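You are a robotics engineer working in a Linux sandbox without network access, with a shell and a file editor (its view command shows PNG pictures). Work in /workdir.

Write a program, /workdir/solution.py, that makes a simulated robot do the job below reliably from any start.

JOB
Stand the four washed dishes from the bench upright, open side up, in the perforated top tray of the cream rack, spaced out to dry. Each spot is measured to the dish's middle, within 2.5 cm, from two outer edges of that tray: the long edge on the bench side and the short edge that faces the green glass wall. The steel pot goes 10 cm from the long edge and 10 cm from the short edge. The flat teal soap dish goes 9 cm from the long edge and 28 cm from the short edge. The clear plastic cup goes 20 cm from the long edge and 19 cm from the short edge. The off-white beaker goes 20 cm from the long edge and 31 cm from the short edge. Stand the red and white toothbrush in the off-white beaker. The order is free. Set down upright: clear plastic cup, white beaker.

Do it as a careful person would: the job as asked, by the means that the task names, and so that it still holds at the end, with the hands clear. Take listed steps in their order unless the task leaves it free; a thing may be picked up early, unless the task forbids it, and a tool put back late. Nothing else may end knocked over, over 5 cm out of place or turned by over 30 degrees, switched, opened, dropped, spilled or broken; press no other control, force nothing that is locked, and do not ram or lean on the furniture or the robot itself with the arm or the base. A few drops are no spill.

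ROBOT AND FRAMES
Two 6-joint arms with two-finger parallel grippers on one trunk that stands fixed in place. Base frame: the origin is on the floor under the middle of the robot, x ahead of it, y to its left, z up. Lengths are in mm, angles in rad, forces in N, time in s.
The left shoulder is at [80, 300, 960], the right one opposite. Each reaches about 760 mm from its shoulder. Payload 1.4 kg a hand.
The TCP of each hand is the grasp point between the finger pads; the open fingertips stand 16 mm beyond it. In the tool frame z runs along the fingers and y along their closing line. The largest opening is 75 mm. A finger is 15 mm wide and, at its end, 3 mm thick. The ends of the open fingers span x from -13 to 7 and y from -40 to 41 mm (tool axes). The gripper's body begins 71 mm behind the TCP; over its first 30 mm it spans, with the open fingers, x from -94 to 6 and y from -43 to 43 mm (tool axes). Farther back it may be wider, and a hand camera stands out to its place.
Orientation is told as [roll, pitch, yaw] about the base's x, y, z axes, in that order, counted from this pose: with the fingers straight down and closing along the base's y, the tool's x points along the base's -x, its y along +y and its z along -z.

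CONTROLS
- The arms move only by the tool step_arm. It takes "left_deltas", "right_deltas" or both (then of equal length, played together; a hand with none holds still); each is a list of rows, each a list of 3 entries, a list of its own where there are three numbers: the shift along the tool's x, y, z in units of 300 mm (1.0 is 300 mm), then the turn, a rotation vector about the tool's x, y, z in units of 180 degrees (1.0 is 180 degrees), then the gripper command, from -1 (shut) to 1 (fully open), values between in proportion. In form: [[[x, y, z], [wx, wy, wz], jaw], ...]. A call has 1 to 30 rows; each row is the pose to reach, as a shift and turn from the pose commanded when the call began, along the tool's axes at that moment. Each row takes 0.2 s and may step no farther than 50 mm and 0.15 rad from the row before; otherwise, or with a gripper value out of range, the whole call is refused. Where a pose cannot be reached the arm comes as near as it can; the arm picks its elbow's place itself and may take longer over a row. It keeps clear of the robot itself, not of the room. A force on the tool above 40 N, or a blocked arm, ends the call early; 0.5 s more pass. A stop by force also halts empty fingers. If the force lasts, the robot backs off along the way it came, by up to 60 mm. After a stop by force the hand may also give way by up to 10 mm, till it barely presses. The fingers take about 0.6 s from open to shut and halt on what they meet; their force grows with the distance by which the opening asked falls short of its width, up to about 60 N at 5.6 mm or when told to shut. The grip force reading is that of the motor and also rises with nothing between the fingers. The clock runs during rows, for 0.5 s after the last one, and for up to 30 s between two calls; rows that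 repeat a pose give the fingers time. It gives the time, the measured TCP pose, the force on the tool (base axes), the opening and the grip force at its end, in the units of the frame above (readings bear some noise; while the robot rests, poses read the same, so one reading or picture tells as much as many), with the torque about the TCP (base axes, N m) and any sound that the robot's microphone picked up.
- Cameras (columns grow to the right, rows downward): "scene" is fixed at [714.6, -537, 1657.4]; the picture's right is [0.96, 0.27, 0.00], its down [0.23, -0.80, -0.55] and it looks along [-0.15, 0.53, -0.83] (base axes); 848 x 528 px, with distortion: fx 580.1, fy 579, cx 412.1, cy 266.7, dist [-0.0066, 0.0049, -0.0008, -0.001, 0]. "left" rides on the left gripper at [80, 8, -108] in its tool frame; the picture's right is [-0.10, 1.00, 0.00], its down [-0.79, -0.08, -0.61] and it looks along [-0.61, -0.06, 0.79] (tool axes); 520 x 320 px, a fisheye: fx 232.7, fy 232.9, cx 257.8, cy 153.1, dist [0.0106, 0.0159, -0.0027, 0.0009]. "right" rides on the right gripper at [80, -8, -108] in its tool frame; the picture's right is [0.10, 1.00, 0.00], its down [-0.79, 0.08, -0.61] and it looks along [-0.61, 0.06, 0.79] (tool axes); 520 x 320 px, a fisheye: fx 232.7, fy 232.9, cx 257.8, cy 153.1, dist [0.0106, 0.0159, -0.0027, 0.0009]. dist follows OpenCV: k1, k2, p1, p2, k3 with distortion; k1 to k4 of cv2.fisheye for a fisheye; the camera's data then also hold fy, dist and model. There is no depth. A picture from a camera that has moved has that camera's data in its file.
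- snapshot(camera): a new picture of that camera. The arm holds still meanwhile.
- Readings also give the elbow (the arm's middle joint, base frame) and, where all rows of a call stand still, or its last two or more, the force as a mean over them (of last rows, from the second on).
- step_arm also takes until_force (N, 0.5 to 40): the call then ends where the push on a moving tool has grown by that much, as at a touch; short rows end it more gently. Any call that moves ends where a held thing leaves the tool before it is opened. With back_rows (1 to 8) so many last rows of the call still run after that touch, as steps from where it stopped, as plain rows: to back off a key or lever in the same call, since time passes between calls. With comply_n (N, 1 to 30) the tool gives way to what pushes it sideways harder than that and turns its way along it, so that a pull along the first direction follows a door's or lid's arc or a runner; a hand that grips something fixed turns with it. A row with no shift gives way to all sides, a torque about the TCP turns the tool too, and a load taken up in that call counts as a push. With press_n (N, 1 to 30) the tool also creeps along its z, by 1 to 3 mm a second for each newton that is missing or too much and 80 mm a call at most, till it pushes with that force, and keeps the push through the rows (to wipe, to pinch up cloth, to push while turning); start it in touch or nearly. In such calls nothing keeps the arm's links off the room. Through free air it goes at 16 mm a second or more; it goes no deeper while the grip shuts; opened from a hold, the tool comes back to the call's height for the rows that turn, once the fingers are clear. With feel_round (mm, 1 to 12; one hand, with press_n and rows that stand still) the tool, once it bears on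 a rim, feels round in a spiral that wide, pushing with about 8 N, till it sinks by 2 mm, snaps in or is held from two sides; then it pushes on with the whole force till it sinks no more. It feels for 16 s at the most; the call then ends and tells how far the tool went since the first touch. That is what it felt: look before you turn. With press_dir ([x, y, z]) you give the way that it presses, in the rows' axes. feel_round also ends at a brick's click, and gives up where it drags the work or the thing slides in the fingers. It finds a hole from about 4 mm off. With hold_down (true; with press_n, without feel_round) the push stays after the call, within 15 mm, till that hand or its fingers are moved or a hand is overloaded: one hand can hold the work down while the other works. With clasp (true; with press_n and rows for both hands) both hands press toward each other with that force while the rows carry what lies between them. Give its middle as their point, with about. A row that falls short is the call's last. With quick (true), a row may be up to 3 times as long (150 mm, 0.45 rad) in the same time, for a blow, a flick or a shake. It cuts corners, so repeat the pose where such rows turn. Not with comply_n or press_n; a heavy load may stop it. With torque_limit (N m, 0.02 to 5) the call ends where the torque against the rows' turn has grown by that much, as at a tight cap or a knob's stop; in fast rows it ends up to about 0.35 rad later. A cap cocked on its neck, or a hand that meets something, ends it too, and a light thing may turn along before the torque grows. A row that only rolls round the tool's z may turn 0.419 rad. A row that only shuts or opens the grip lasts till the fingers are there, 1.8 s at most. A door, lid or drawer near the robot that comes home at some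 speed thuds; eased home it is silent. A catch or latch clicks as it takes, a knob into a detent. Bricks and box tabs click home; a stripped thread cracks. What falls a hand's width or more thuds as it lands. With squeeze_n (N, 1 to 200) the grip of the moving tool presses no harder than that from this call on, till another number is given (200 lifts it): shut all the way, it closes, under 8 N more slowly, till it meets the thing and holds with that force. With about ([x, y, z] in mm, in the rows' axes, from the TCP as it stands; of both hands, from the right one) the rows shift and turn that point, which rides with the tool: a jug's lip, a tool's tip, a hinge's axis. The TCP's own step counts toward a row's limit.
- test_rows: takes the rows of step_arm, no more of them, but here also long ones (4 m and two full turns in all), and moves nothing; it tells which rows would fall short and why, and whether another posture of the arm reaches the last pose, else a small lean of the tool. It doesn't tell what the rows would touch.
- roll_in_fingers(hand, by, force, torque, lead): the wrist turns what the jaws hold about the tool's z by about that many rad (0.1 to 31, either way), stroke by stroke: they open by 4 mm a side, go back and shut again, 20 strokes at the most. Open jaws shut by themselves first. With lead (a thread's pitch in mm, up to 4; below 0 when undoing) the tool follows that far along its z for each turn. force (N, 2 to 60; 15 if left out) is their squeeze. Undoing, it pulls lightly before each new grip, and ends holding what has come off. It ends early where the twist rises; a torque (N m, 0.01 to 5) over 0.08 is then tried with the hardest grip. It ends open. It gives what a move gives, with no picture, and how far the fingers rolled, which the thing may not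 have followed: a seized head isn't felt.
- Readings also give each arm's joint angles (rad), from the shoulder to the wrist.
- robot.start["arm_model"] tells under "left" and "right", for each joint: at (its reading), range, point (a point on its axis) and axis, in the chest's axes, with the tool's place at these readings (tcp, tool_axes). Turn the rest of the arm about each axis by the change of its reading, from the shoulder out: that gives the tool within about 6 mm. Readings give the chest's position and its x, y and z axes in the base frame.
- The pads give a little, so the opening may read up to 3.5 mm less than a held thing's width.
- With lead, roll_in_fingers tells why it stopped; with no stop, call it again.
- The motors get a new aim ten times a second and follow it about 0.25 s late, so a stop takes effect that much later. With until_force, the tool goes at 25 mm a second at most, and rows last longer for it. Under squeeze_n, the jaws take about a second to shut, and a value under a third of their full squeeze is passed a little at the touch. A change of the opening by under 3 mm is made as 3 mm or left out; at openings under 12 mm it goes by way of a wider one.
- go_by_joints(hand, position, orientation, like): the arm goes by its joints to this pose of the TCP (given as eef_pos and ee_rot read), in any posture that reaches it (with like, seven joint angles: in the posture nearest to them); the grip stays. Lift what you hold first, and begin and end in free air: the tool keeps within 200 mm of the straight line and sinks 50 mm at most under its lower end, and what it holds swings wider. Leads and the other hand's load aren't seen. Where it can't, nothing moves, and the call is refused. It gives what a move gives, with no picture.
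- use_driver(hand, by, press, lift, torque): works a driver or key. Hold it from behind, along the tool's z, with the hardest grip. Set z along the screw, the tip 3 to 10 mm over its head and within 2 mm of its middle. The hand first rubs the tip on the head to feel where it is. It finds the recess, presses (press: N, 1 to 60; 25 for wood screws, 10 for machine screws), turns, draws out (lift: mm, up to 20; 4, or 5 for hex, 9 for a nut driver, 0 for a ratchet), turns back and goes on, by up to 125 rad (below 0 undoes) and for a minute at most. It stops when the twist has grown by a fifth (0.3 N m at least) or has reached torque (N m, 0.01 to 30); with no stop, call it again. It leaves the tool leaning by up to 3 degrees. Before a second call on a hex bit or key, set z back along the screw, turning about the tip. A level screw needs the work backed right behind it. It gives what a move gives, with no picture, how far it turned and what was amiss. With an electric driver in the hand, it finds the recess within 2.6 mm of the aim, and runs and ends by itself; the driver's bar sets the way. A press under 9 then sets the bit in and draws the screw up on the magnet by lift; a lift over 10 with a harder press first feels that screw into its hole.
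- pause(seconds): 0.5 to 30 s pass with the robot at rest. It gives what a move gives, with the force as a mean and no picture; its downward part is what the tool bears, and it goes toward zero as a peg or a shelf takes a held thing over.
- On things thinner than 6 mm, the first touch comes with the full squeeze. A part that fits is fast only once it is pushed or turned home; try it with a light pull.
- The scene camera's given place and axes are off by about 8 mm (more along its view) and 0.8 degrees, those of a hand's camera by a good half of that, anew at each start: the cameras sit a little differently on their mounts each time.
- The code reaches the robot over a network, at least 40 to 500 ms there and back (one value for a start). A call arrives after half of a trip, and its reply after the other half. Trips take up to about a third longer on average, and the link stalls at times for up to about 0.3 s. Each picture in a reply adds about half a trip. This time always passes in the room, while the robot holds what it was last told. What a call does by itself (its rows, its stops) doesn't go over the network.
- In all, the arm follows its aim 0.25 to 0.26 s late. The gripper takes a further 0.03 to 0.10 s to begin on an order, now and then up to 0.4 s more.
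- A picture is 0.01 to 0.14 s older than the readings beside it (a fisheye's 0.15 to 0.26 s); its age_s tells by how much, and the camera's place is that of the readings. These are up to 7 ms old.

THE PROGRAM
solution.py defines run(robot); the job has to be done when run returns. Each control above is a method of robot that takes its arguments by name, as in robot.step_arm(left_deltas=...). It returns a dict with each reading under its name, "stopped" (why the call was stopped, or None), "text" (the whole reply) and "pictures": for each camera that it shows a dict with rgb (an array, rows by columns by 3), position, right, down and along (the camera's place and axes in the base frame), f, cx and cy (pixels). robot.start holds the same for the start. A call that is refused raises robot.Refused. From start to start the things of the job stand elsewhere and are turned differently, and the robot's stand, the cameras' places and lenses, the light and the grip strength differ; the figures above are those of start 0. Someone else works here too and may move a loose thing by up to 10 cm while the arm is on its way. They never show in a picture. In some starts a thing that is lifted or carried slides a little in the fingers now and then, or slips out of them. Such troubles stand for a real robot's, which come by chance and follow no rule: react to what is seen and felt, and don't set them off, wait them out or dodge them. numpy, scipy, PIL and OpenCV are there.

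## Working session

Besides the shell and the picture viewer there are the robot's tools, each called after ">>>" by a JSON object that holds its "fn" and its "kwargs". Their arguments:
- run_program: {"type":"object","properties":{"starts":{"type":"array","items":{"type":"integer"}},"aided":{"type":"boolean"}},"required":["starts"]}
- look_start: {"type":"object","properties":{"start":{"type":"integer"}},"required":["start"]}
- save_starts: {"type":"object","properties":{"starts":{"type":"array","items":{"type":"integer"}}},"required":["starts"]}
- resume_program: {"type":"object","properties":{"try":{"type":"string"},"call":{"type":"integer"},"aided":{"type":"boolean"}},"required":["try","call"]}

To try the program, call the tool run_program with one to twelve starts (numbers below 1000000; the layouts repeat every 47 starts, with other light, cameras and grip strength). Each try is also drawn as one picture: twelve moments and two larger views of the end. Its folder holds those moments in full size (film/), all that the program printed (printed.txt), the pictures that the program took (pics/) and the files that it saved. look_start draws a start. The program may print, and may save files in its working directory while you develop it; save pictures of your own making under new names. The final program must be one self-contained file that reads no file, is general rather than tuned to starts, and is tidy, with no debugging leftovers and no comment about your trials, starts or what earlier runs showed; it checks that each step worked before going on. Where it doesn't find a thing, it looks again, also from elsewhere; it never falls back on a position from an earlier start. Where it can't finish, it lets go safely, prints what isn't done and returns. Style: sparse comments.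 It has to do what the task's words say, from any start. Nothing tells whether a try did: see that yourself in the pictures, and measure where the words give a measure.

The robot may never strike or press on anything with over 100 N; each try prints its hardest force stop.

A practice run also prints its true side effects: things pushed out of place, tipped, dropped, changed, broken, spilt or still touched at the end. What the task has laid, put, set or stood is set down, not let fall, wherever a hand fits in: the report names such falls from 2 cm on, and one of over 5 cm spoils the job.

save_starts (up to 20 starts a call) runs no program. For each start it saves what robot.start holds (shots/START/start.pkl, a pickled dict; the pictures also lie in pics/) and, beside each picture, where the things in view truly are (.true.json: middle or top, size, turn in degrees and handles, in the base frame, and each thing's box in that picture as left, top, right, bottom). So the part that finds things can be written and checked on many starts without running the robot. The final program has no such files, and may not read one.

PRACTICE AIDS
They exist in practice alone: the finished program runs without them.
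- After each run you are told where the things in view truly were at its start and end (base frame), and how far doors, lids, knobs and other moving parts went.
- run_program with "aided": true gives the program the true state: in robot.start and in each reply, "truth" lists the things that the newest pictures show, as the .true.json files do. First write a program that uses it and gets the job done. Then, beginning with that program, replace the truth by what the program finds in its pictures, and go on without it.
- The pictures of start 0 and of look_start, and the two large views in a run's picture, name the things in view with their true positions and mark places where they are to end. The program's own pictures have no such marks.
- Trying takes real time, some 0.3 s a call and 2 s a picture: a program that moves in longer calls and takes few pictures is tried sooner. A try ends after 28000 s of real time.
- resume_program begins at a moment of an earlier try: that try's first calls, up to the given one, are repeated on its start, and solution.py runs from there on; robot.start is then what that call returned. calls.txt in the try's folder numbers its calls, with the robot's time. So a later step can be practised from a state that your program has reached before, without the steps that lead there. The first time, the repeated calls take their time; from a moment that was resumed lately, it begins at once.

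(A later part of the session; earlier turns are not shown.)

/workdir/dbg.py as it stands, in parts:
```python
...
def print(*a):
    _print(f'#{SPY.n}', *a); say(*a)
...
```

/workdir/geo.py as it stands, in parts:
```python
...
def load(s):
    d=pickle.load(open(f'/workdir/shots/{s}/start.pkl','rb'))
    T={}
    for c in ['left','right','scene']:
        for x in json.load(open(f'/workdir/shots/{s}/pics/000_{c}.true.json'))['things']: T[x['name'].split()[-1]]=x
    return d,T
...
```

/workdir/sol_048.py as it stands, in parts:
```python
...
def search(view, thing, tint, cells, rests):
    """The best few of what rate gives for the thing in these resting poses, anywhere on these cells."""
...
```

>>> {"fn": "run_program", "kwargs": {"starts": [9408,9430,9436,9442,9445,9434,9406,9424,9402,9432]}}

```text
start 9408: the program ran to its end; ended at 428 s after 225 calls; force stops 0; side effects: none; picture: runs/049_start9408/film.png
truly, at the start (base frame, mm): steel pot middle [804.0, 154.0, 826.0], turned -45.0 degrees; top rack tray top [453.0, 99.0, 820.0], turned -45.0 degrees; soap dish middle [533.0, 313.0, 808.0], turned -45.0 degrees; clear dosing cup middle [677.0, 239.0, 835.0], turned -45.0 degrees; white beaker middle [659.0, 441.0, 843.0], turned 70.0 degrees; old toothbrush middle [645.0, 296.0, 805.0], turned -45.0 degrees; green bench drawer middle [533.0, 533.0, 669.0], slid to 0.0 (shut 0.0, open 330.0)
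truly, at the end (base frame, mm): steel pot middle [546.0, 60.0, 846.0], turned -59.0 degrees; top rack tray top [453.0, 99.0, 820.0], turned -45.0 degrees; soap dish middle [424.0, 194.0, 828.0], turned -4.0 degrees; clear dosing cup middle [404.0, 52.0, 855.0], turned -44.0 degrees; white beaker middle [327.0, 141.0, 863.0], turned 62.0 degrees; old toothbrush middle [343.0, 154.0, 904.0], turned 124.0 degrees; green bench drawer middle [533.0, 533.0, 669.0], slid to 0.0 (shut 0.0, open 330.0)
truly, parts that move: green bench drawer slides from 0 (shut) to 330 (open) mm: 0 at the start, 0 to 0 on the way, 0 at the end; yellow bench drawer slides from 0 (shut) to 330 (open) mm: 0 at the start, 0 to 0 on the way, 0 at the end
the left arm was stopped: stopped in row 23 (left hand): the held thing left the tool; the commanded pose is now the measured one
Everything is in place.

start 9430: the program ran to its end; ended at 368 s after 210 calls; force stops 0; side effects: none; picture: runs/049_start9430/film.png
truly, at the start (base frame, mm): steel pot middle [804.0, 154.0, 826.0], turned -45.0 degrees; top rack tray top [453.0, 99.0, 820.0], turned -45.0 degrees; soap dish middle [582.0, 542.0, 808.0], turned -45.0 degrees; clear dosing cup middle [677.0, 239.0, 835.0], turned -45.0 degrees; white beaker middle [542.0, 372.0, 843.0], turned -104.0 degrees; old toothbrush middle [645.0, 296.0, 805.0], turned -45.0 degrees; green bench drawer middle [533.0, 533.0, 669.0], slid to 0.0 (shut 0.0, open 330.0)
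truly, at the end (base frame, mm): steel pot middle [541.0, 60.0, 846.0], turned -55.0 degrees; top rack tray top [453.0, 99.0, 820.0], turned -45.0 degrees; soap dish middle [421.0, 188.0, 828.0], turned -44.0 degrees; clear dosing cup middle [407.0, 52.0, 855.0], turned -45.0 degrees; white beaker middle [321.0, 134.0, 863.0], turned -104.0 degrees; old toothbrush middle [313.0, 112.0, 903.0], turned 12.0 degrees; green bench drawer middle [533.0, 533.0, 669.0], slid to 0.0 (shut 0.0, open 330.0)
truly, parts that move: green bench drawer slides from 0 (shut) to 330 (open) mm: 0 at the start, 0 to 0 on the way, 0 at the end; yellow bench drawer slides from 0 (shut) to 330 (open) mm: 0 at the start, 0 to 0 on the way, 0 at the end
Everything is in place.

start 9436: the program ran to its end; ended at 369 s after 217 calls; force stops 0; side effects: none; picture: runs/049_start9436/film.png
truly, at the start (base frame, mm): steel pot middle [804.0, 154.0, 826.0], turned -45.0 degrees; top rack tray top [453.0, 99.0, 820.0], turned -45.0 degrees; soap dish middle [565.0, 564.0, 808.0], turned -45.0 degrees; clear dosing cup middle [677.0, 239.0, 835.0], turned -45.0 degrees; white beaker middle [622.0, 454.0, 843.0], turned -126.0 degrees; old toothbrush middle [645.0, 296.0, 805.0], turned -45.0 degrees; green bench drawer middle [533.0, 533.0, 669.0], slid to 0.0 (shut 0.0, open 330.0)
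truly, at the end (base frame, mm): steel pot middle [544.0, 59.0, 846.0], turned -83.0 degrees; top rack tray top [453.0, 99.0, 820.0], turned -45.0 degrees; soap dish middle [425.0, 190.0, 828.0], turned -45.0 degrees; clear dosing cup middle [405.0, 49.0, 855.0], turned 3.0 degrees; white beaker middle [334.0, 134.0, 863.0], turned -126.0 degrees; old toothbrush middle [349.0, 147.0, 904.0], turned 122.0 degrees; green bench drawer middle [533.0, 533.0, 669.0], slid to 0.0 (shut 0.0, open 330.0)
truly, parts that move: green bench drawer slides from 0 (shut) to 330 (open) mm: 0 at the start, 0 to 0 on the way, 0 at the end; yellow bench drawer slides from 0 (shut) to 330 (open) mm: 0 at the start, 0 to 0 on the way, 0 at the end
the clear cup has been moved
Everything is in place.

start 9442: the program ran to its end; ended at 343 s after 206 calls; force stops 0; side effects: none; picture: runs/049_start9442/film.png
truly, at the start (base frame, mm): steel pot middle [804.0, 154.0, 826.0], turned -45.0 degrees; top rack tray top [453.0, 99.0, 820.0], turned -45.0 degrees; soap dish middle [540.0, 550.0, 808.0], turned -45.0 degrees; clear dosing cup middle [677.0, 239.0, 835.0], turned -45.0 degrees; white beaker middle [679.0, 433.0, 843.0], turned -33.0 degrees; old toothbrush middle [645.0, 296.0, 805.0], turned -45.0 degrees; green bench drawer middle [533.0, 533.0, 669.0], slid to 0.0 (shut 0.0, open 330.0)
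truly, at the end (base frame, mm): steel pot middle [543.0, 61.0, 846.0], turned -81.0 degrees; top rack tray top [453.0, 99.0, 820.0], turned -45.0 degrees; soap dish middle [422.0, 191.0, 828.0], turned -46.0 degrees; clear dosing cup middle [406.0, 51.0, 855.0], turned -15.0 degrees; white beaker middle [322.0, 137.0, 863.0], turned -29.0 degrees; old toothbrush middle [340.0, 147.0, 904.0], turned 125.0 degrees; green bench drawer middle [533.0, 533.0, 669.0], slid to 0.0 (shut 0.0, open 330.0)
truly, parts that move: green bench drawer slides from 0 (shut) to 330 (open) mm: 0 at the start, 0 to 0 on the way, 0 at the end; yellow bench drawer slides from 0 (shut) to 330 (open) mm: 0 at the start, 0 to 0 on the way, 0 at the end
the beaker has been moved
Everything is in place.

start 9445: the program ran to its end; ended at 381 s after 205 calls; force stops 0; side effects: none; picture: runs/049_start9445/film.png
truly, at the start (base frame, mm): steel pot middle [804.0, 154.0, 826.0], turned -45.0 degrees; top rack tray top [453.0, 99.0, 820.0], turned -45.0 degrees; soap dish middle [567.0, 563.0, 808.0], turned -45.0 degrees; clear dosing cup middle [677.0, 239.0, 835.0], turned -45.0 degrees; white beaker middle [600.0, 406.0, 843.0], turned 19.0 degrees; old toothbrush middle [645.0, 296.0, 805.0], turned -45.0 degrees; green bench drawer middle [533.0, 533.0, 669.0], slid to 0.0 (shut 0.0, open 330.0)
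truly, at the end (base frame, mm): steel pot middle [543.0, 56.0, 846.0], turned -66.0 degrees; top rack tray top [453.0, 99.0, 820.0], turned -45.0 degrees; soap dish middle [424.0, 191.0, 828.0], turned -44.0 degrees; clear dosing cup middle [406.0, 49.0, 855.0], turned -45.0 degrees; white beaker middle [326.0, 131.0, 863.0], turned 19.0 degrees; old toothbrush middle [315.0, 110.0, 903.0], turned 10.0 degrees; green bench drawer middle [533.0, 533.0, 669.0], slid to 0.0 (shut 0.0, open 330.0)
truly, parts that move: green bench drawer slides from 0 (shut) to 330 (open) mm: 0 at the start, 0 to 0 on the way, 0 at the end; yellow bench drawer slides from 0 (shut) to 330 (open) mm: 0 at the start, 0 to 0 on the way, 0 at the end
Everything is in place.

start 9434: the program ran to its end; ended at 324 s after 194 calls; force stops 0; side effects: soap dish was dropped, not set down; soap dish was let fall 7 cm into its place; picture: runs/049_start9434/film.png
truly, at the start (base frame, mm): steel pot middle [507.0, -521.0, 826.0], turned -135.0 degrees; top rack tray top [453.0, -170.0, 820.0], turned -135.0 degrees; soap dish middle [815.0, -177.0, 808.0], turned -135.0 degrees; clear dosing cup middle [592.0, -394.0, 835.0], turned -135.0 degrees; white beaker middle [769.0, -365.0, 843.0], turned -46.0 degrees; old toothbrush middle [649.0, -362.0, 805.0], turned -135.0 degrees; yellow bench drawer middle [500.0, -637.0, 669.0], slid to 0.0 (shut 0.0, open 330.0)
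truly, at the end (base frame, mm): steel pot middle [415.0, -257.0, 846.0], turned -62.0 degrees; top rack tray top [453.0, -170.0, 820.0], turned -135.0 degrees; soap dish middle [543.0, -149.0, 828.0], turned -166.0 degrees; clear dosing cup middle [405.0, -122.0, 855.0], turned -134.0 degrees; white beaker middle [493.0, -39.0, 863.0], turned -87.0 degrees; old toothbrush middle [470.0, -44.0, 902.0], turned 43.0 degrees
truly, parts that move: yellow bench drawer slides from 0 (shut) to 330 (open) mm: 0 at the start, 0 to 0 on the way, 0 at the end; green bench drawer slides from 0 (shut) to 330 (open) mm: 0 at the start, 0 to 0 on the way, 0 at the end
the right arm was stopped: stopped in row 1 (right hand): the held thing left the tool; the commanded pose is now the measured one
Everything is in place.

start 9406: the program ran to its end; ended at 334 s after 189 calls; force stops 0; side effects: none; picture: runs/049_start9406/film.png
truly, at the start (base frame, mm): steel pot middle [728.0, -260.0, 826.0], turned -90.0 degrees; top rack tray top [440.0, -50.0, 820.0], turned -90.0 degrees; soap dish middle [653.0, 245.0, 808.0], turned -90.0 degrees; clear dosing cup middle [697.0, -110.0, 835.0], turned -90.0 degrees; white beaker middle [718.0, 38.0, 843.0], turned 62.0 degrees; old toothbrush middle [715.0, -47.0, 805.0], turned -90.0 degrees
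truly, at the end (base frame, mm): steel pot middle [478.0, -138.0, 846.0], turned -55.0 degrees; top rack tray top [440.0, -50.0, 820.0], turned -90.0 degrees; soap dish middle [486.0, 38.0, 828.0], turned -140.0 degrees; clear dosing cup middle [373.0, -50.0, 855.0], turned -91.0 degrees; white beaker middle [381.0, 67.0, 863.0], turned 10.0 degrees; old toothbrush middle [398.0, 53.0, 903.0], turned 66.0 degrees
truly, parts that move: frosted sliding door slides from 0 (shut) to 650 (open) mm: 650 at the start, 650 to 650 on the way, 650 at the end; green bench drawer slides from 0 (shut) to 330 (open) mm: 0 at the start, 0 to 0 on the way, 0 at the end; yellow bench drawer slides from 0 (shut) to 330 (open) mm: 0 at the start, 0 to 0 on the way, 0 at the end
Everything is in place.

start 9424: the program ran to its end; ended at 350 s after 228 calls; force stops 0; side effects: none; picture: runs/049_start9424/film.png
truly, at the start (base frame, mm): steel pot middle [728.0, -210.0, 826.0], turned -90.0 degrees; top rack tray top [440.0, 0.0, 820.0], turned -90.0 degrees; soap dish middle [707.0, 261.0, 808.0], turned -90.0 degrees; clear dosing cup middle [697.0, -60.0, 835.0], turned -90.0 degrees; white beaker middle [810.0, 128.0, 843.0], turned -41.0 degrees; old toothbrush middle [715.0, 3.0, 805.0], turned -90.0 degrees
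truly, at the end (base frame, mm): steel pot middle [474.0, -90.0, 846.0], turned -53.0 degrees; top rack tray top [440.0, 0.0, 820.0], turned -90.0 degrees; soap dish middle [486.0, 87.0, 828.0], turned -130.0 degrees; clear dosing cup middle [377.0, 7.0, 855.0], turned -88.0 degrees; white beaker middle [379.0, 121.0, 863.0], turned -97.0 degrees; old toothbrush middle [361.0, 129.0, 905.0], turned -136.0 degrees
truly, parts that move: frosted sliding door slides from 0 (shut) to 650 (open) mm: 650 at the start, 650 to 650 on the way, 650 at the end; green bench drawer slides from 0 (shut) to 330 (open) mm: 0 at the start, 0 to 0 on the way, 0 at the end; yellow bench drawer slides from 0 (shut) to 330 (open) mm: 0 at the start, 0 to 0 on the way, 0 at the end
Everything is in place.

start 9402: the program ran to its end; ended at 303 s after 189 calls; force stops 0; side effects: none; picture: runs/049_start9402/film.png
truly, at the start (base frame, mm): steel pot middle [678.0, -160.0, 826.0], turned -90.0 degrees; top rack tray top [390.0, 50.0, 820.0], turned -90.0 degrees; soap dish middle [632.0, 163.0, 808.0], turned -90.0 degrees; clear dosing cup middle [647.0, -10.0, 835.0], turned -90.0 degrees; white beaker middle [747.0, 166.0, 843.0], turned 177.0 degrees; old toothbrush middle [665.0, 53.0, 805.0], turned -90.0 degrees; green bench drawer middle [754.0, 300.0, 669.0], slid to 0.0 (shut 0.0, open 330.0); yellow bench drawer middle [754.0, -247.0, 669.0], slid to 0.0 (shut 0.0, open 330.0)
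truly, at the end (base frame, mm): steel pot middle [431.0, -40.0, 846.0], turned -44.0 degrees; top rack tray top [390.0, 50.0, 820.0], turned -90.0 degrees; soap dish middle [431.0, 138.0, 828.0], turned -71.0 degrees; clear dosing cup middle [326.0, 47.0, 855.0], turned -121.0 degrees; white beaker middle [331.0, 164.0, 863.0], turned 116.0 degrees; old toothbrush middle [319.0, 144.0, 902.0], turned 6.0 degrees
truly, parts that move: green bench drawer slides from 0 (shut) to 330 (open) mm: 0 at the start, 0 to 0 on the way, 0 at the end; yellow bench drawer slides from 0 (shut) to 330 (open) mm: 0 at the start, 0 to 0 on the way, 0 at the end; frosted sliding door slides from 0 (shut) to 650 (open) mm: 650 at the start, 650 to 650 on the way, 650 at the end
Everything is in place.

start 9432: the program ran to its end; ended at 327 s after 192 calls; force stops 0; side effects: none; picture: runs/049_start9432/film.png
truly, at the start (base frame, mm): steel pot middle [678.0, -160.0, 826.0], turned -90.0 degrees; top rack tray top [390.0, 50.0, 820.0], turned -90.0 degrees; soap dish middle [768.0, 291.0, 808.0], turned -90.0 degrees; clear dosing cup middle [647.0, -10.0, 835.0], turned -90.0 degrees; white beaker middle [747.0, 177.0, 843.0], turned -78.0 degrees; old toothbrush middle [665.0, 53.0, 805.0], turned -90.0 degrees; green bench drawer middle [754.0, 300.0, 669.0], slid to 0.0 (shut 0.0, open 330.0); yellow bench drawer middle [754.0, -247.0, 669.0], slid to 0.0 (shut 0.0, open 330.0)
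truly, at the end (base frame, mm): steel pot middle [427.0, -41.0, 846.0], turned -46.0 degrees; top rack tray top [390.0, 50.0, 820.0], turned -90.0 degrees; soap dish middle [437.0, 137.0, 828.0], turned -121.0 degrees; clear dosing cup middle [325.0, 49.0, 855.0], turned -120.0 degrees; white beaker middle [334.0, 168.0, 863.0], turned -137.0 degrees; old toothbrush middle [357.0, 162.0, 903.0], turned 119.0 degrees
truly, parts that move: green bench drawer slides from 0 (shut) to 330 (open) mm: 0 at the start, 0 to 0 on the way, 0 at the end; yellow bench drawer slides from 0 (shut) to 330 (open) mm: 0 at the start, 0 to 0 on the way, 0 at the end; frosted sliding door slides from 0 (shut) to 650 (open) mm: 650 at the start, 650 to 650 on the way, 650 at the end
Everything is in place.
```

```bash
cd /workdir && cut -c1-170 runs/049_start9434/calls.txt | sed -n 44,72p; echo; grep -n -B6 -A5 'STOPPED' runs/047_start5594/dbg.txt | cut -c1-200; grep -h ' grip 0 ' runs/047_*/dbg.txt | awk '{printf "%s ", $5} END {print ""}'; cat resume.py res_cfg.py; cat strip.py
```

```text
44 91.0 s step_arm
45 92.4 s step_arm
46 93.2 s step_arm
47 94.2 s step_arm
48 95.1 s step_arm
49 97.1 s step_arm
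50 99.7 s step_arm
51 101.0 s step_arm
52 101.1 s snapshot
53 101.2 s snapshot
54 106.0 s step_arm
55 107.8 s step_arm
56 107.9 s snapshot
57 108.1 s snapshot
58 110.2 s step_arm
59 112.0 s step_arm
60 112.9 s step_arm
61 114.1 s step_arm
62 114.9 s step_arm
63 116.3 s step_arm
64 117.8 s step_arm
65 119.5 s step_arm
66 121.3 s step_arm
67 122.3 s step_arm
68 123.5 s step_arm
69 127.0 s step_arm
70 127.1 s snapshot
71 133.5 s step_arm
72 133.6 s snapshot

32-#48    send 1 miss [-0.7 -0.2 -0.1] F [5.9, -0.2, -0.6] gap 1.8
33-#48 grip 0 gap 1.8 F 24.8 miss [-0.7 -0.2 -0.1]
34-#49    send 10 miss [-3.9  0.4 -9.3] F [8.9, -0.3, -3.2] gap 1.8
35-#50    send 3 miss [-0.4  0.2  5.2] F [17.5, 0.3, -1.1] gap 1.8
36-#52 fit 2 soap dish q 0.49 seen 52 ev 18.3 moved [ 0.3 -0.7 -7.1  2.4  0.8  0.2] err [ 1.5  5.  -3.7] tilt 25/19
37-#52 fit 2 soap dish q 0.49 seen 52 ev 18.6 moved [ 0.9  0.5 -5.6  3.7 -4.  -2.6] err [ 0.9  6.  -2.4] tilt 25/24
38:#53 STOPPED stopped in row 7 (left hand): the held thing left the tool; the commanded pose is now the measured one
39-#53 TEXT ['stopped in row 7 (left hand): the held thing left the tool; the commanded pose is now the measured one']
40-#53 the left arm was stopped: stopped in row 7 (left hand): the held thing left the tool; the commanded pose is now the measured one
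41-#54    send 4 miss [0.  0.2 0.2] F [3.4, -0.3, 0.6] gap 31.0
42-#54 grip 31 gap 31.0 F 0.1 miss [0.  0.2 0.2]
43-#55    send 4 miss [-0.1  0.4  2.6] F [-4.7, 0.5, -3.4] gap 31.0
2.0 57.0 58.0 6.2 5.3 2.2 58.1 57.7 6.3 7.0 2.9 56.6 59.0 6.2 7.0 2.0 57.1 58.1 5.9 6.3 2.0 56.4 58.2 6.2 6.2 1.9 58.0 59.3 5.7 6.7 1.8 1.8 57.2 58.3 6.1 5.0 2.1 56.7 59.0 6.2 7.0 2.0 58.0 59.2 6.1 4.3 2.1 57.3 59.4 6.1 6.1 

# ================= RESUME (dev only): RES = (run, call) comes from res_cfg.py
def _resumed_init(job, robot):
    L = pickle.load(open(f'/workdir/runs/{RES[0]}/log.pkl', 'rb'))
    now = robot.start; robot.start = L['start']; _plain_init(job, robot)
    log = [e for e in L['log'] if e[0] <= RES[1]]
    job.tray = L['tray']; names = {v: k for k, v in KEYS.items()}
    job.things = {names[k]: p for k, p in L['state'][max(n for n in L['state'] if n <= RES[1])].items()}; job.missing = []
    first = None
    for n, k, kw, r in log:
        if k == 'snapshot' and kw['camera'] == 'scene' and first is None and n > 20:
            first = True; job.scene = View(L['start']['pictures']['scene']).at(L['scene'])
            job.first_scene = job.without_arms(View(r['pictures']['scene']).at(L['scene'])); job.scene = job.first_scene
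        if k == 'step_arm':
            for arm, e in zip(job.arms, L['errors']):
                arm.errors = e
                if arm.name + '_deltas' in kw:
                    a, b, jaw = kw[arm.name + '_deltas'][-1]; arm.reading = r; arm.opening = (jaw + 1) * OPEN / 2
                    arm.command = solve_joints(arm.side, arm.read_pose() if r['stopped'] else forward(arm.side, arm.command) @ twist(np.r_[np.array(a) * 300, np.array(b) * np.pi]))
                    arm.stay(); arm.sag = arm.command - arm.read_aim
    job.calibrate = lambda: None
    if globals().get('HANDLED'): job.failed.append(Plan(BRUSH, job.arms[0], np.eye(4), np.eye(4), 34, 6, True))
_plain_init = Job.__init__
Job.__init__ = _resumed_init

def _drop_work(job):
    if globals().get('DROP') is not None:
        arm = min(job.arms, key=lambda a: a.opening); axis, angle, move = DROP
        t = arm.tool; arm.glide(shift(move) @ shift(origin(t)) @ turn(axis, np.radians(angle)) @ shift(-origin(t)) @ t, 12); arm.grip(OPEN)
        arm.glide(shift(0, 0, 50) @ backed_off(arm.tool, 40))
    _plain_work(job)
_plain_work = Job.work
Job.work = _drop_work
RES = ('030_start4852', 147)
ROUNDS = 5
DROP = None
HANDLED = True
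from logs import *
def strip(run,ns,cols=4,sc=1.0,half=190):
    g=Log(run); ims=[];lab=[]
    for n in ns:
        if isinstance(n,tuple): n,c=n
        else: c=(0,0,60)
        im=g.rgb(n)[...,::-1]
        if g.cam(n)=='scene':
            u=g.view(n).project(apply(g.tray,np.array([c],float)))[0]; im=cv2.getRectSubPix(cv2.resize(im,None,fx=1.4,fy=1.4,interpolation=cv2.INTER_CUBIC),(390,300),tuple((u*1.4).tolist()))
        else: im=cv2.copyMakeBorder(cv2.resize(im,(390,240)),30,30,0,0,0)
        ims.append(im); lab.append(f'{run[9:]}#{n}')
    return ims,lab
def show(*specs,cols=4):
    I=[];L=[]
    for s in specs: a,b=strip(*s); I+=a; L+=b
    cv2.imwrite('/workdir/v/a.png',sheet(I,cols,labels=L))
```

View /workdir/runs/049_start9434/film.png

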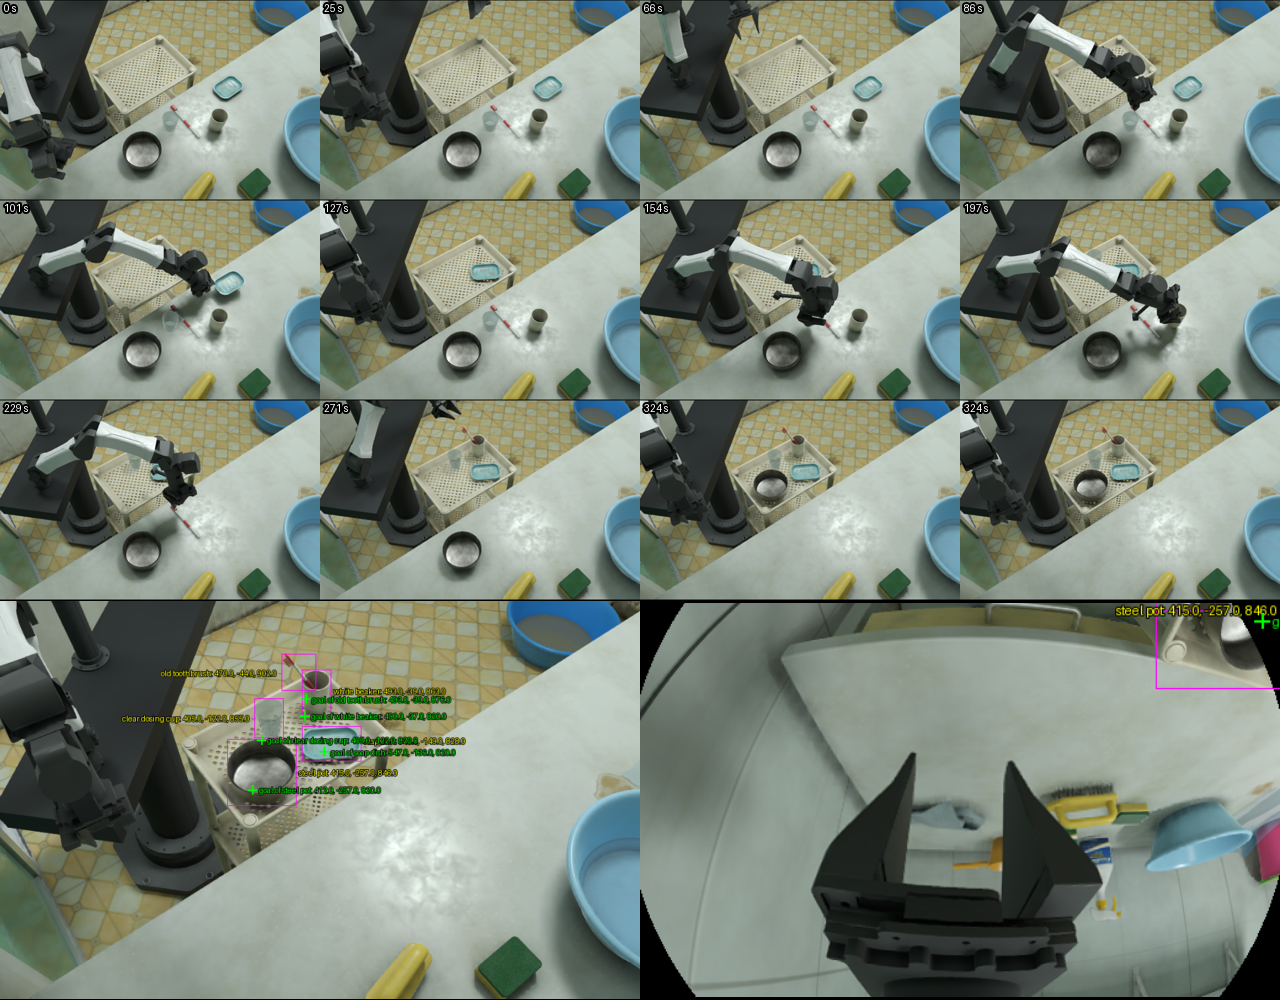

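```bash
cd /workdir && ls runs/049_start9434/pics | grep png | sed -n 18,32p && python3 - <<'E'
import cv2,numpy as np,glob
P='runs/049_start9434/pics/'
fs=[f for f in sorted(glob.glob(P+'*.png')) if 52<=int(f.split('/')[-1][:3])<=70]
T=[]
for f in fs:
    im=cv2.imread(f)
    if 'scene' in f: im=cv2.resize(im[100:340,300:690],(650,400),interpolation=cv2.INTER_CUBIC)
    else: im=cv2.resize(im,(650,400),interpolation=cv2.INTER_CUBIC)
    cv2.putText(im,f.split('/')[-1],(5,20),0,.7,(0,255,255),2); T.append(im)
while len(T)%2: T.append(0*T[0])
cv2.imwrite('v/a.png',np.vstack([np.hstack(T[i:i+2]) for i in range(0,len(T),2)]))
E
```

```text
046_scene.png
047_scene.png
051_right.png
052_scene.png
054_right.png
055_scene.png
066_right.png
067_scene.png
071_right.png
072_scene.png
087_scene.png
089_right.png
094_right.png
095_scene.png
097_right.png
```

View /workdir/v/a.png

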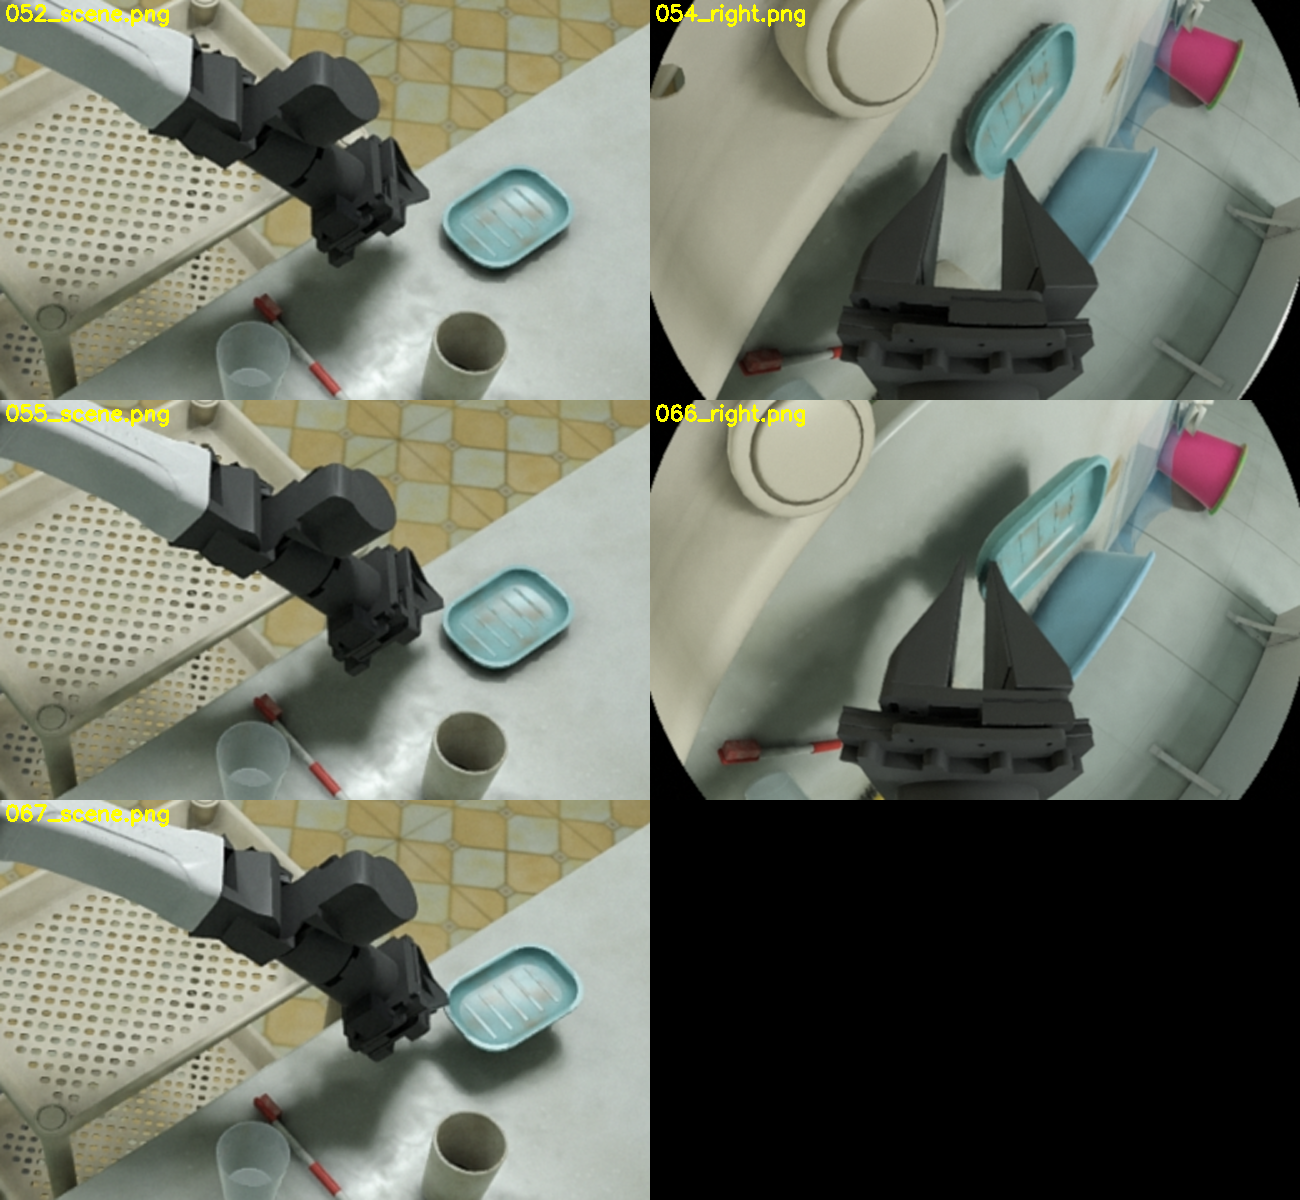

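```bash
cd /workdir && python3 - <<'E'
import cv2,numpy as np,glob
P='runs/049_start9434/pics/'
fs=[P+n for n in ('071_right.png','072_scene.png','087_scene.png')]
T=[]
for f in fs:
    im=cv2.imread(f)
    if 'scene' in f: im=cv2.resize(im[60:300,220:610],(650,400),interpolation=cv2.INTER_CUBIC)
    else: im=cv2.resize(im,(650,400),interpolation=cv2.INTER_CUBIC)
    cv2.putText(im,f.split('/')[-1],(5,20),0,.7,(0,255,255),2); T.append(im)
while len(T)%2: T.append(0*T[0])
cv2.imwrite('v/a.png',np.vstack([np.hstack(T[i:i+2]) for i in range(0,len(T),2)]))
E
grep -l 'left the tool' runs/*/printed.txt | wc -l; for f in $(grep -l 'left the tool' runs/*/dbg.txt); do echo $f; grep -B14 'STOPPED' $f | grep -E 'PLAN|grip|STOPPED|fit' | tail -4 | cut -c1-150; done 2>/dev/null | tail -90
```

```text
11
runs/011_start190/dbg.txt
#170 grip 0 gap 7.0 F 54.6 miss [3.9 0.3 0.4]
#173 fit steel pot q 0.44 seen 22 moved [ 0.9  4.  -4.4  0.6  1.1  2.4] err [ 1.7  0.2 -7.6] tilt 2/1
#173 fit steel pot q 0.43 seen 23 moved [ 1.2  4.1 -4.6  0.5  0.9  2.4] err [ 1.9  0.3 -7.8] tilt 2/1
#174 STOPPED stopped in row 5 (right hand): the held thing left the tool; the commanded pose is now the measured one
runs/023_start2654/dbg.txt
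#147 grip 0 gap 14.0 F 20.5 miss [ 0.3 -0.1  0.5]
#150 fit 2 toothbrush q 0.31 seen 24 ev 4.1 moved [ 3.2  1.2  6.   0.1 -4.9  0.8] err [ 6.9 -5.  10.8] tilt 90/86
#150 fit 2 toothbrush q 0.30 seen 23 ev 3.7 moved [ 3.8  1.2  5.8 -0.4 -5.   0.8] err [ 7.5 -4.7 10.5] tilt 90/86
#151 STOPPED stopped in row 4 (right hand): the held thing left the tool; the commanded pose is now the measured one
runs/026_start3428/dbg.txt
#179 fit 2 toothbrush q 0.56 seen 17 ev 7.6 moved [-1.1 -0.5  1.2  0.   0.  -1.4] err [-3.6  5.1  1.2] tilt 90/90
#182 fit 2 toothbrush q 0.64 seen 14 ev 7.9 moved [ 0.4 -0.9  0.4  0.   0.   1.5] err [-3.1  4.3  1.6] tilt 90/90
#190 grip 0 gap 6.2 F 26.0 miss [ 0.9 -0.2  0.9]
#191 STOPPED stopped in row 11 (right hand): the held thing left the tool; the commanded pose is now the measured one
runs/030_start4852/dbg.txt
#139 grip 0 gap 6.3 F 24.8 miss [2.8 0.7 0.5]
#142 fit 2 toothbrush q 0.71 seen 25 ev 15.3 moved [ 4.6  1.9 -2.8  1.5  3.   0.8] err [-1.8  0.6 -1.9] tilt 89/87
#142 fit 2 toothbrush q 0.73 seen 24 ev 15.4 moved [ 6.6  2.5 -3.7  2.4  3.   0.8] err [-0.1  1.8 -2.9] tilt 89/87
#143 STOPPED stopped in row 12 (right hand): the held thing left the tool; the commanded pose is now the measured one
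runs/031_start4852/dbg.txt
#17 grip 0 gap 6.3 F 25.5 miss [2.5 2.4 0.4]
#20 fit 2 toothbrush q 0.69 seen 25 ev 14.6 moved [ 2.7  0.5 -5.8  0.6  5.5 -0.1] err [-2.1  1.8 -3.8] tilt 89/84
#20 fit 2 toothbrush q 0.72 seen 24 ev 14.7 moved [ 2.9  1.6 -7.6 -0.2  6.8  0.6] err [-2.2  3.  -5.5] tilt 89/83
#21 STOPPED stopped in row 9 (right hand): the held thing left the tool; the commanded pose is now the measured one
runs/044_start7007/dbg.txt
#137 grip 0 gap 6.3 F 53.0 miss [ 1.7  1.  -0.1]
#140 fit 2 toothbrush q 0.73 seen 41 ev 25.1 moved [ 1.6 -0.1  2.6  1.   0.4  0. ] err [-0.6 -1.5  0.7] tilt 90/89
#140 fit 2 toothbrush q 0.73 seen 41 ev 25.1 moved [1.5 0.1 2.7 2.1 0.1 0.1] err [-0.8 -1.5  0.9] tilt 90/90
#141 STOPPED stopped in row 5 (right hand): the held thing left the tool; the commanded pose is now the measured one
runs/047_start5594/dbg.txt
#48 grip 0 gap 1.8 F 24.8 miss [-0.7 -0.2 -0.1]
#52 fit 2 soap dish q 0.49 seen 52 ev 18.3 moved [ 0.3 -0.7 -7.1  2.4  0.8  0.2] err [ 1.5  5.  -3.7] tilt 25/19
#52 fit 2 soap dish q 0.49 seen 52 ev 18.6 moved [ 0.9  0.5 -5.6  3.7 -4.  -2.6] err [ 0.9  6.  -2.4] tilt 25/24
#53 STOPPED stopped in row 7 (left hand): the held thing left the tool; the commanded pose is now the measured one
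```

View /workdir/v/a.png

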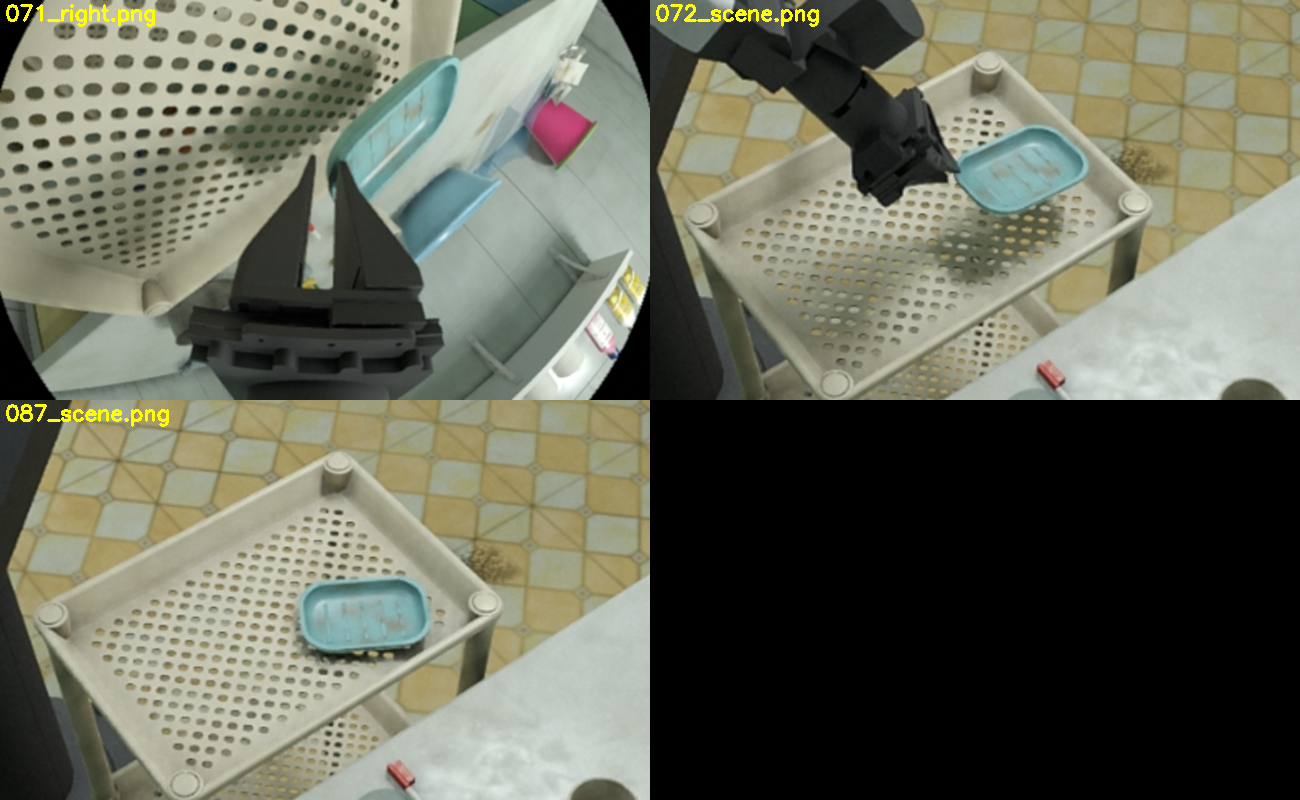

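```bash
cd /workdir && cat > solution.py <<'E'
def run(robot):
    s = robot.start
    print([l for l in s['text'].split('\n') if not l.startswith(('left', 'chest', 'right_joint', 'right_elbow'))])
    for t in robot.snapshot(camera='scene').get('truth') or []:
        if 'dish' in t['name']: print(t)
E
```

```text
(no output)
```

>>> {"fn": "resume_program", "kwargs": {"try": "049_start9434", "call": 59, "aided": true}}

```text
start 9434: the program ran to its end; ended at 112 s after 1 calls; force stops 0; side effects: soap dish is still touched; picture: runs/050_start9434/film.png
truly, at the start (base frame, mm): steel pot middle [507.0, -521.0, 826.0], turned -135.0 degrees; top rack tray top [453.0, -170.0, 820.0], turned -135.0 degrees; soap dish middle [815.0, -177.0, 808.0], turned -135.0 degrees; clear dosing cup middle [592.0, -394.0, 835.0], turned -135.0 degrees; white beaker middle [769.0, -365.0, 843.0], turned -46.0 degrees; old toothbrush middle [649.0, -362.0, 805.0], turned -135.0 degrees; yellow bench drawer middle [500.0, -637.0, 669.0], slid to 0.0 (shut 0.0, open 330.0)
truly, at the end (base frame, mm): steel pot middle [507.0, -521.0, 826.0], turned -135.0 degrees; top rack tray top [453.0, -170.0, 820.0], turned -135.0 degrees; soap dish middle [544.0, -135.0, 841.0], turned -137.0 degrees; clear dosing cup middle [592.0, -394.0, 835.0], turned -135.0 degrees; white beaker middle [769.0, -365.0, 843.0], turned -46.0 degrees; old toothbrush middle [649.0, -362.0, 805.0], turned -135.0 degrees; cream shelf rack middle [453.0, -170.0, 425.0], turned -135.0 degrees
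truly, parts that move: yellow bench drawer slides from 0 (shut) to 330 (open) mm: 0 at the start, 0 to 0 on the way, 0 at the end; green bench drawer slides from 0 (shut) to 330 (open) mm: 0 at the start, 0 to 0 on the way, 0 at the end
['time_s: 112.0', 'right_eef_pos: [473.1, -148.3, 853.3]', 'right_ee_rot: [0.726, -0.234, -1.37]', 'right_wrist_force: [-0.2, 0.3, 2.7]', 'right_moment: [0.0, 0.1, 0.02]', 'right_finger_gap: 11.7', 'right_finger_force: 21.1', "right joints allow a turn about the tool's z of: [0.349, -3.665]"]
{'name': 'soap dish', 'centre': [544.0, -135.0, 841.0], 'size': [122.0, 82.0, 17.0], 'yaw': -137.0, 'tilt': 2, 'foot_top_z': [830.0, 851.0]}
```

>>> {"fn": "resume_program", "kwargs": {"try": "049_start9434", "call": 62, "aided": true}}

```text
start 9434: the program ran to its end; ended at 115 s after 1 calls; force stops 0; side effects: soap dish is still touched; picture: runs/051_start9434/film.png
truly, at the start (base frame, mm): steel pot middle [507.0, -521.0, 826.0], turned -135.0 degrees; top rack tray top [453.0, -170.0, 820.0], turned -135.0 degrees; soap dish middle [815.0, -177.0, 808.0], turned -135.0 degrees; clear dosing cup middle [592.0, -394.0, 835.0], turned -135.0 degrees; white beaker middle [769.0, -365.0, 843.0], turned -46.0 degrees; old toothbrush middle [649.0, -362.0, 805.0], turned -135.0 degrees; yellow bench drawer middle [500.0, -637.0, 669.0], slid to 0.0 (shut 0.0, open 330.0)
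truly, at the end (base frame, mm): steel pot middle [507.0, -521.0, 826.0], turned -135.0 degrees; top rack tray top [453.0, -170.0, 820.0], turned -135.0 degrees; soap dish middle [545.0, -134.0, 830.0], turned -137.0 degrees; clear dosing cup middle [592.0, -394.0, 835.0], turned -135.0 degrees; white beaker middle [769.0, -365.0, 843.0], turned -46.0 degrees; old toothbrush middle [649.0, -362.0, 805.0], turned -135.0 degrees; cream shelf rack middle [453.0, -170.0, 425.0], turned -135.0 degrees
truly, parts that move: yellow bench drawer slides from 0 (shut) to 330 (open) mm: 0 at the start, 0 to 0 on the way, 0 at the end
['time_s: 114.9', 'right_eef_pos: [474.3, -148.7, 841.9]', 'right_ee_rot: [0.728, -0.239, -1.367]', 'right_wrist_force: [-3.1, -0.4, 3.8]', 'right_moment: [0.04, 0.04, 0.0]', 'right_finger_gap: 11.5', 'right_finger_force: 20.7', "right joints allow a turn about the tool's z of: [0.524, -3.665]"]
{'name': 'soap dish', 'centre': [545.0, -134.0, 830.0], 'size': [122.0, 82.0, 17.0], 'yaw': -137.0, 'tilt': 1, 'foot_top_z': [820.0, 840.0]}
```

>>> {"fn": "resume_program", "kwargs": {"try": "049_start9434", "call": 64, "aided": true}}

```text
start 9434: the program ran to its end; ended at 118 s after 1 calls; force stops 0; side effects: soap dish is still touched; picture: runs/052_start9434/film.png
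truly, at the start (base frame, mm): steel pot middle [507.0, -521.0, 826.0], turned -135.0 degrees; top rack tray top [453.0, -170.0, 820.0], turned -135.0 degrees; soap dish middle [815.0, -177.0, 808.0], turned -135.0 degrees; clear dosing cup middle [592.0, -394.0, 835.0], turned -135.0 degrees; white beaker middle [769.0, -365.0, 843.0], turned -46.0 degrees; old toothbrush middle [649.0, -362.0, 805.0], turned -135.0 degrees; yellow bench drawer middle [500.0, -637.0, 669.0], slid to 0.0 (shut 0.0, open 330.0)
truly, at the end (base frame, mm): steel pot middle [507.0, -521.0, 826.0], turned -135.0 degrees; top rack tray top [453.0, -170.0, 820.0], turned -135.0 degrees; soap dish middle [551.0, -159.0, 855.0], turned -161.0 degrees; clear dosing cup middle [592.0, -394.0, 835.0], turned -135.0 degrees; white beaker middle [769.0, -365.0, 843.0], turned -46.0 degrees; old toothbrush middle [649.0, -362.0, 805.0], turned -135.0 degrees; cream shelf rack middle [453.0, -170.0, 425.0], turned -135.0 degrees
truly, parts that move: yellow bench drawer slides from 0 (shut) to 330 (open) mm: 0 at the start, 0 to 0 on the way, 0 at the end
['time_s: 117.8', 'right_eef_pos: [481.2, -145.4, 842.2]', 'right_ee_rot: [0.768, -0.231, -1.379]', 'right_wrist_force: [-0.5, 0.0, 0.6]', 'right_moment: [0.07, -0.06, -0.02]', 'right_finger_gap: 2.2', 'right_finger_force: 25.8', "right joints allow a turn about the tool's z of: [0.349, -3.665]", 'stopped in row 1 (right hand): the held thing left the tool; the commanded pose is now the measured one']
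{'name': 'soap dish', 'centre': [551.0, -159.0, 855.0], 'size': [122.0, 82.0, 17.0], 'yaw': -161.0, 'tilt': 27, 'foot_top_z': [818.0, 892.0]}
```

```bash
cd /workdir && cp sol_048.py solution.py && python3 - <<'E'
import glob,re,pickle,collections
R=collections.defaultdict(list)
for f in sorted(glob.glob('runs/*/dbg.txt')):
    if int(f[5:8])<20: continue
    plan=None
    for l in open(f):
        m=re.search(r'PLAN (.*?) \((.*)\)',l)
        if m: plan=(m[1],re.search(r'open (\S+)',m[2])[1],re.search(r'askew (\d+)',m[2])[1],m[2].split("', ")[-1])
        m=re.search(r'grip 0 gap (\S+) F (\S+)',l)
        if m and plan: R[plan[0],plan[1],plan[2]].append((float(m[1]),f[5:-8],plan[3]))
for k in sorted(R):
    g=sorted(R[k]); print(k,len(g),[a for a,_,_ in g[:3]],'...',g[-2:])
print()
for f in sorted(glob.glob('runs/*/log.pkl')):
    if 'left the tool' not in open(f.replace('log.pkl','printed.txt')).read(): continue
    L=pickle.load(open(f,'rb'))['log']; prev=None
    for n,k,kw,r in L:
        if k!='step_arm': continue
        if r.get('stopped') and 'left the' in r['stopped']:
            h='left' if 'left_deltas' in kw else 'right'
            print(f[5:-8],n,'gap before',prev[h+'_finger_gap'],'after',r[h+'_finger_gap'],'F',r[h+'_finger_force'],[l for l in r['text'].split('\n') if 'heard' in l])
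        prev=r
E
```

```text
('beaker', '32.18', '0') 5 [0.0, 0.0, 0.0] ... [(0.0, '023_start2459', '[-22.0, -18.0, 90.0]'), (0.0, '023_start2459', '[-27.0, -10.0, 90.0]')]
('beaker', '75.0', '0') 56 [0.0, 0.0, 57.3] ... [(60.1, '030_start4800', '[-3.0, 4.0, 65.0]'), (60.5, '026_start3139', '[-1.0, 0.0, 63.0]')]
('clear cup', '32.81', '0') 4 [5.5, 5.9, 6.0] ... [(6.0, '030_start4852', '[-3.0, -31.0, 74.0]'), (6.4, '030_start4771', '[-3.0, -31.0, 74.0]')]
('clear cup', '75.0', '0') 46 [56.4, 56.4, 56.6] ... [(58.4, '026_start3380', '[-0.0, -1.0, 49.0]'), (58.5, '026_start2459', '[-1.0, 0.0, 49.0]')]
('soap dish', '31', '0') 32 [1.8, 1.8, 1.9] ... [(2.3, '023_start2557', '[-42.0, -6.0, 22.0]'), (2.9, '047_start5398', '[-7.0, 61.0, 23.0]')]
('soap dish', '31', '10') 10 [1.9, 1.9, 1.9] ... [(2.2, '030_start4987', '[-44.0, -3.0, 22.0]'), (2.3, '030_start4953', '[-44.0, 9.0, 22.0]')]
('soap dish', '31', '20') 8 [1.8, 1.9, 2.0] ... [(2.2, '026_start3235', '[-46.0, 7.0, 21.0]'), (2.2, '047_start5349', '[-46.0, 7.0, 21.0]')]
('steel pot', '48.56', '0') 44 [4.2, 4.3, 4.3] ... [(7.2, '030_start4953', '[-32.0, 58.0, 41.0]'), (7.4, '026_start2459', '[-51.0, 43.0, 39.0]')]
('steel pot', '48.56', '20') 4 [5.3, 5.7, 6.2] ... [(6.2, '045_start7189', '[-53.0, 42.0, 40.0]'), (6.3, '047_start5447', '[-47.0, 47.0, 39.0]')]
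('steel pot', '48.56', '40') 4 [2.4, 4.2, 5.8] ... [(5.8, '044_start6099', '[-47.0, 49.0, 39.0]'), (6.8, '044_start7180', '[-40.0, 55.0, 39.0]')]
('toothbrush', '34', '0') 48 [0.0, 5.5, 5.6] ... [(13.6, '023_start2705', '[-75.0, 0.0, 17.0]'), (14.0, '023_start2654', '[-54.0, 0.0, 18.0]')]
('toothbrush', '34', '10') 9 [6.1, 6.1, 6.1] ... [(6.3, '030_start4932', '[-45.0, -1.0, 17.0]'), (13.1, '026_start3040', '[-75.0, 1.0, 17.0]')]
('toothbrush', '34', '20') 5 [6.3, 6.3, 6.3] ... [(13.2, '030_start4717', '[-75.0, -2.0, 17.0]'), (13.2, '030_start4771', '[-75.0, -2.0, 17.0]')]
Traceback (most recent call last):
  File "<stdin>", line 16, in <module>
EOFError: Ran out of input
```

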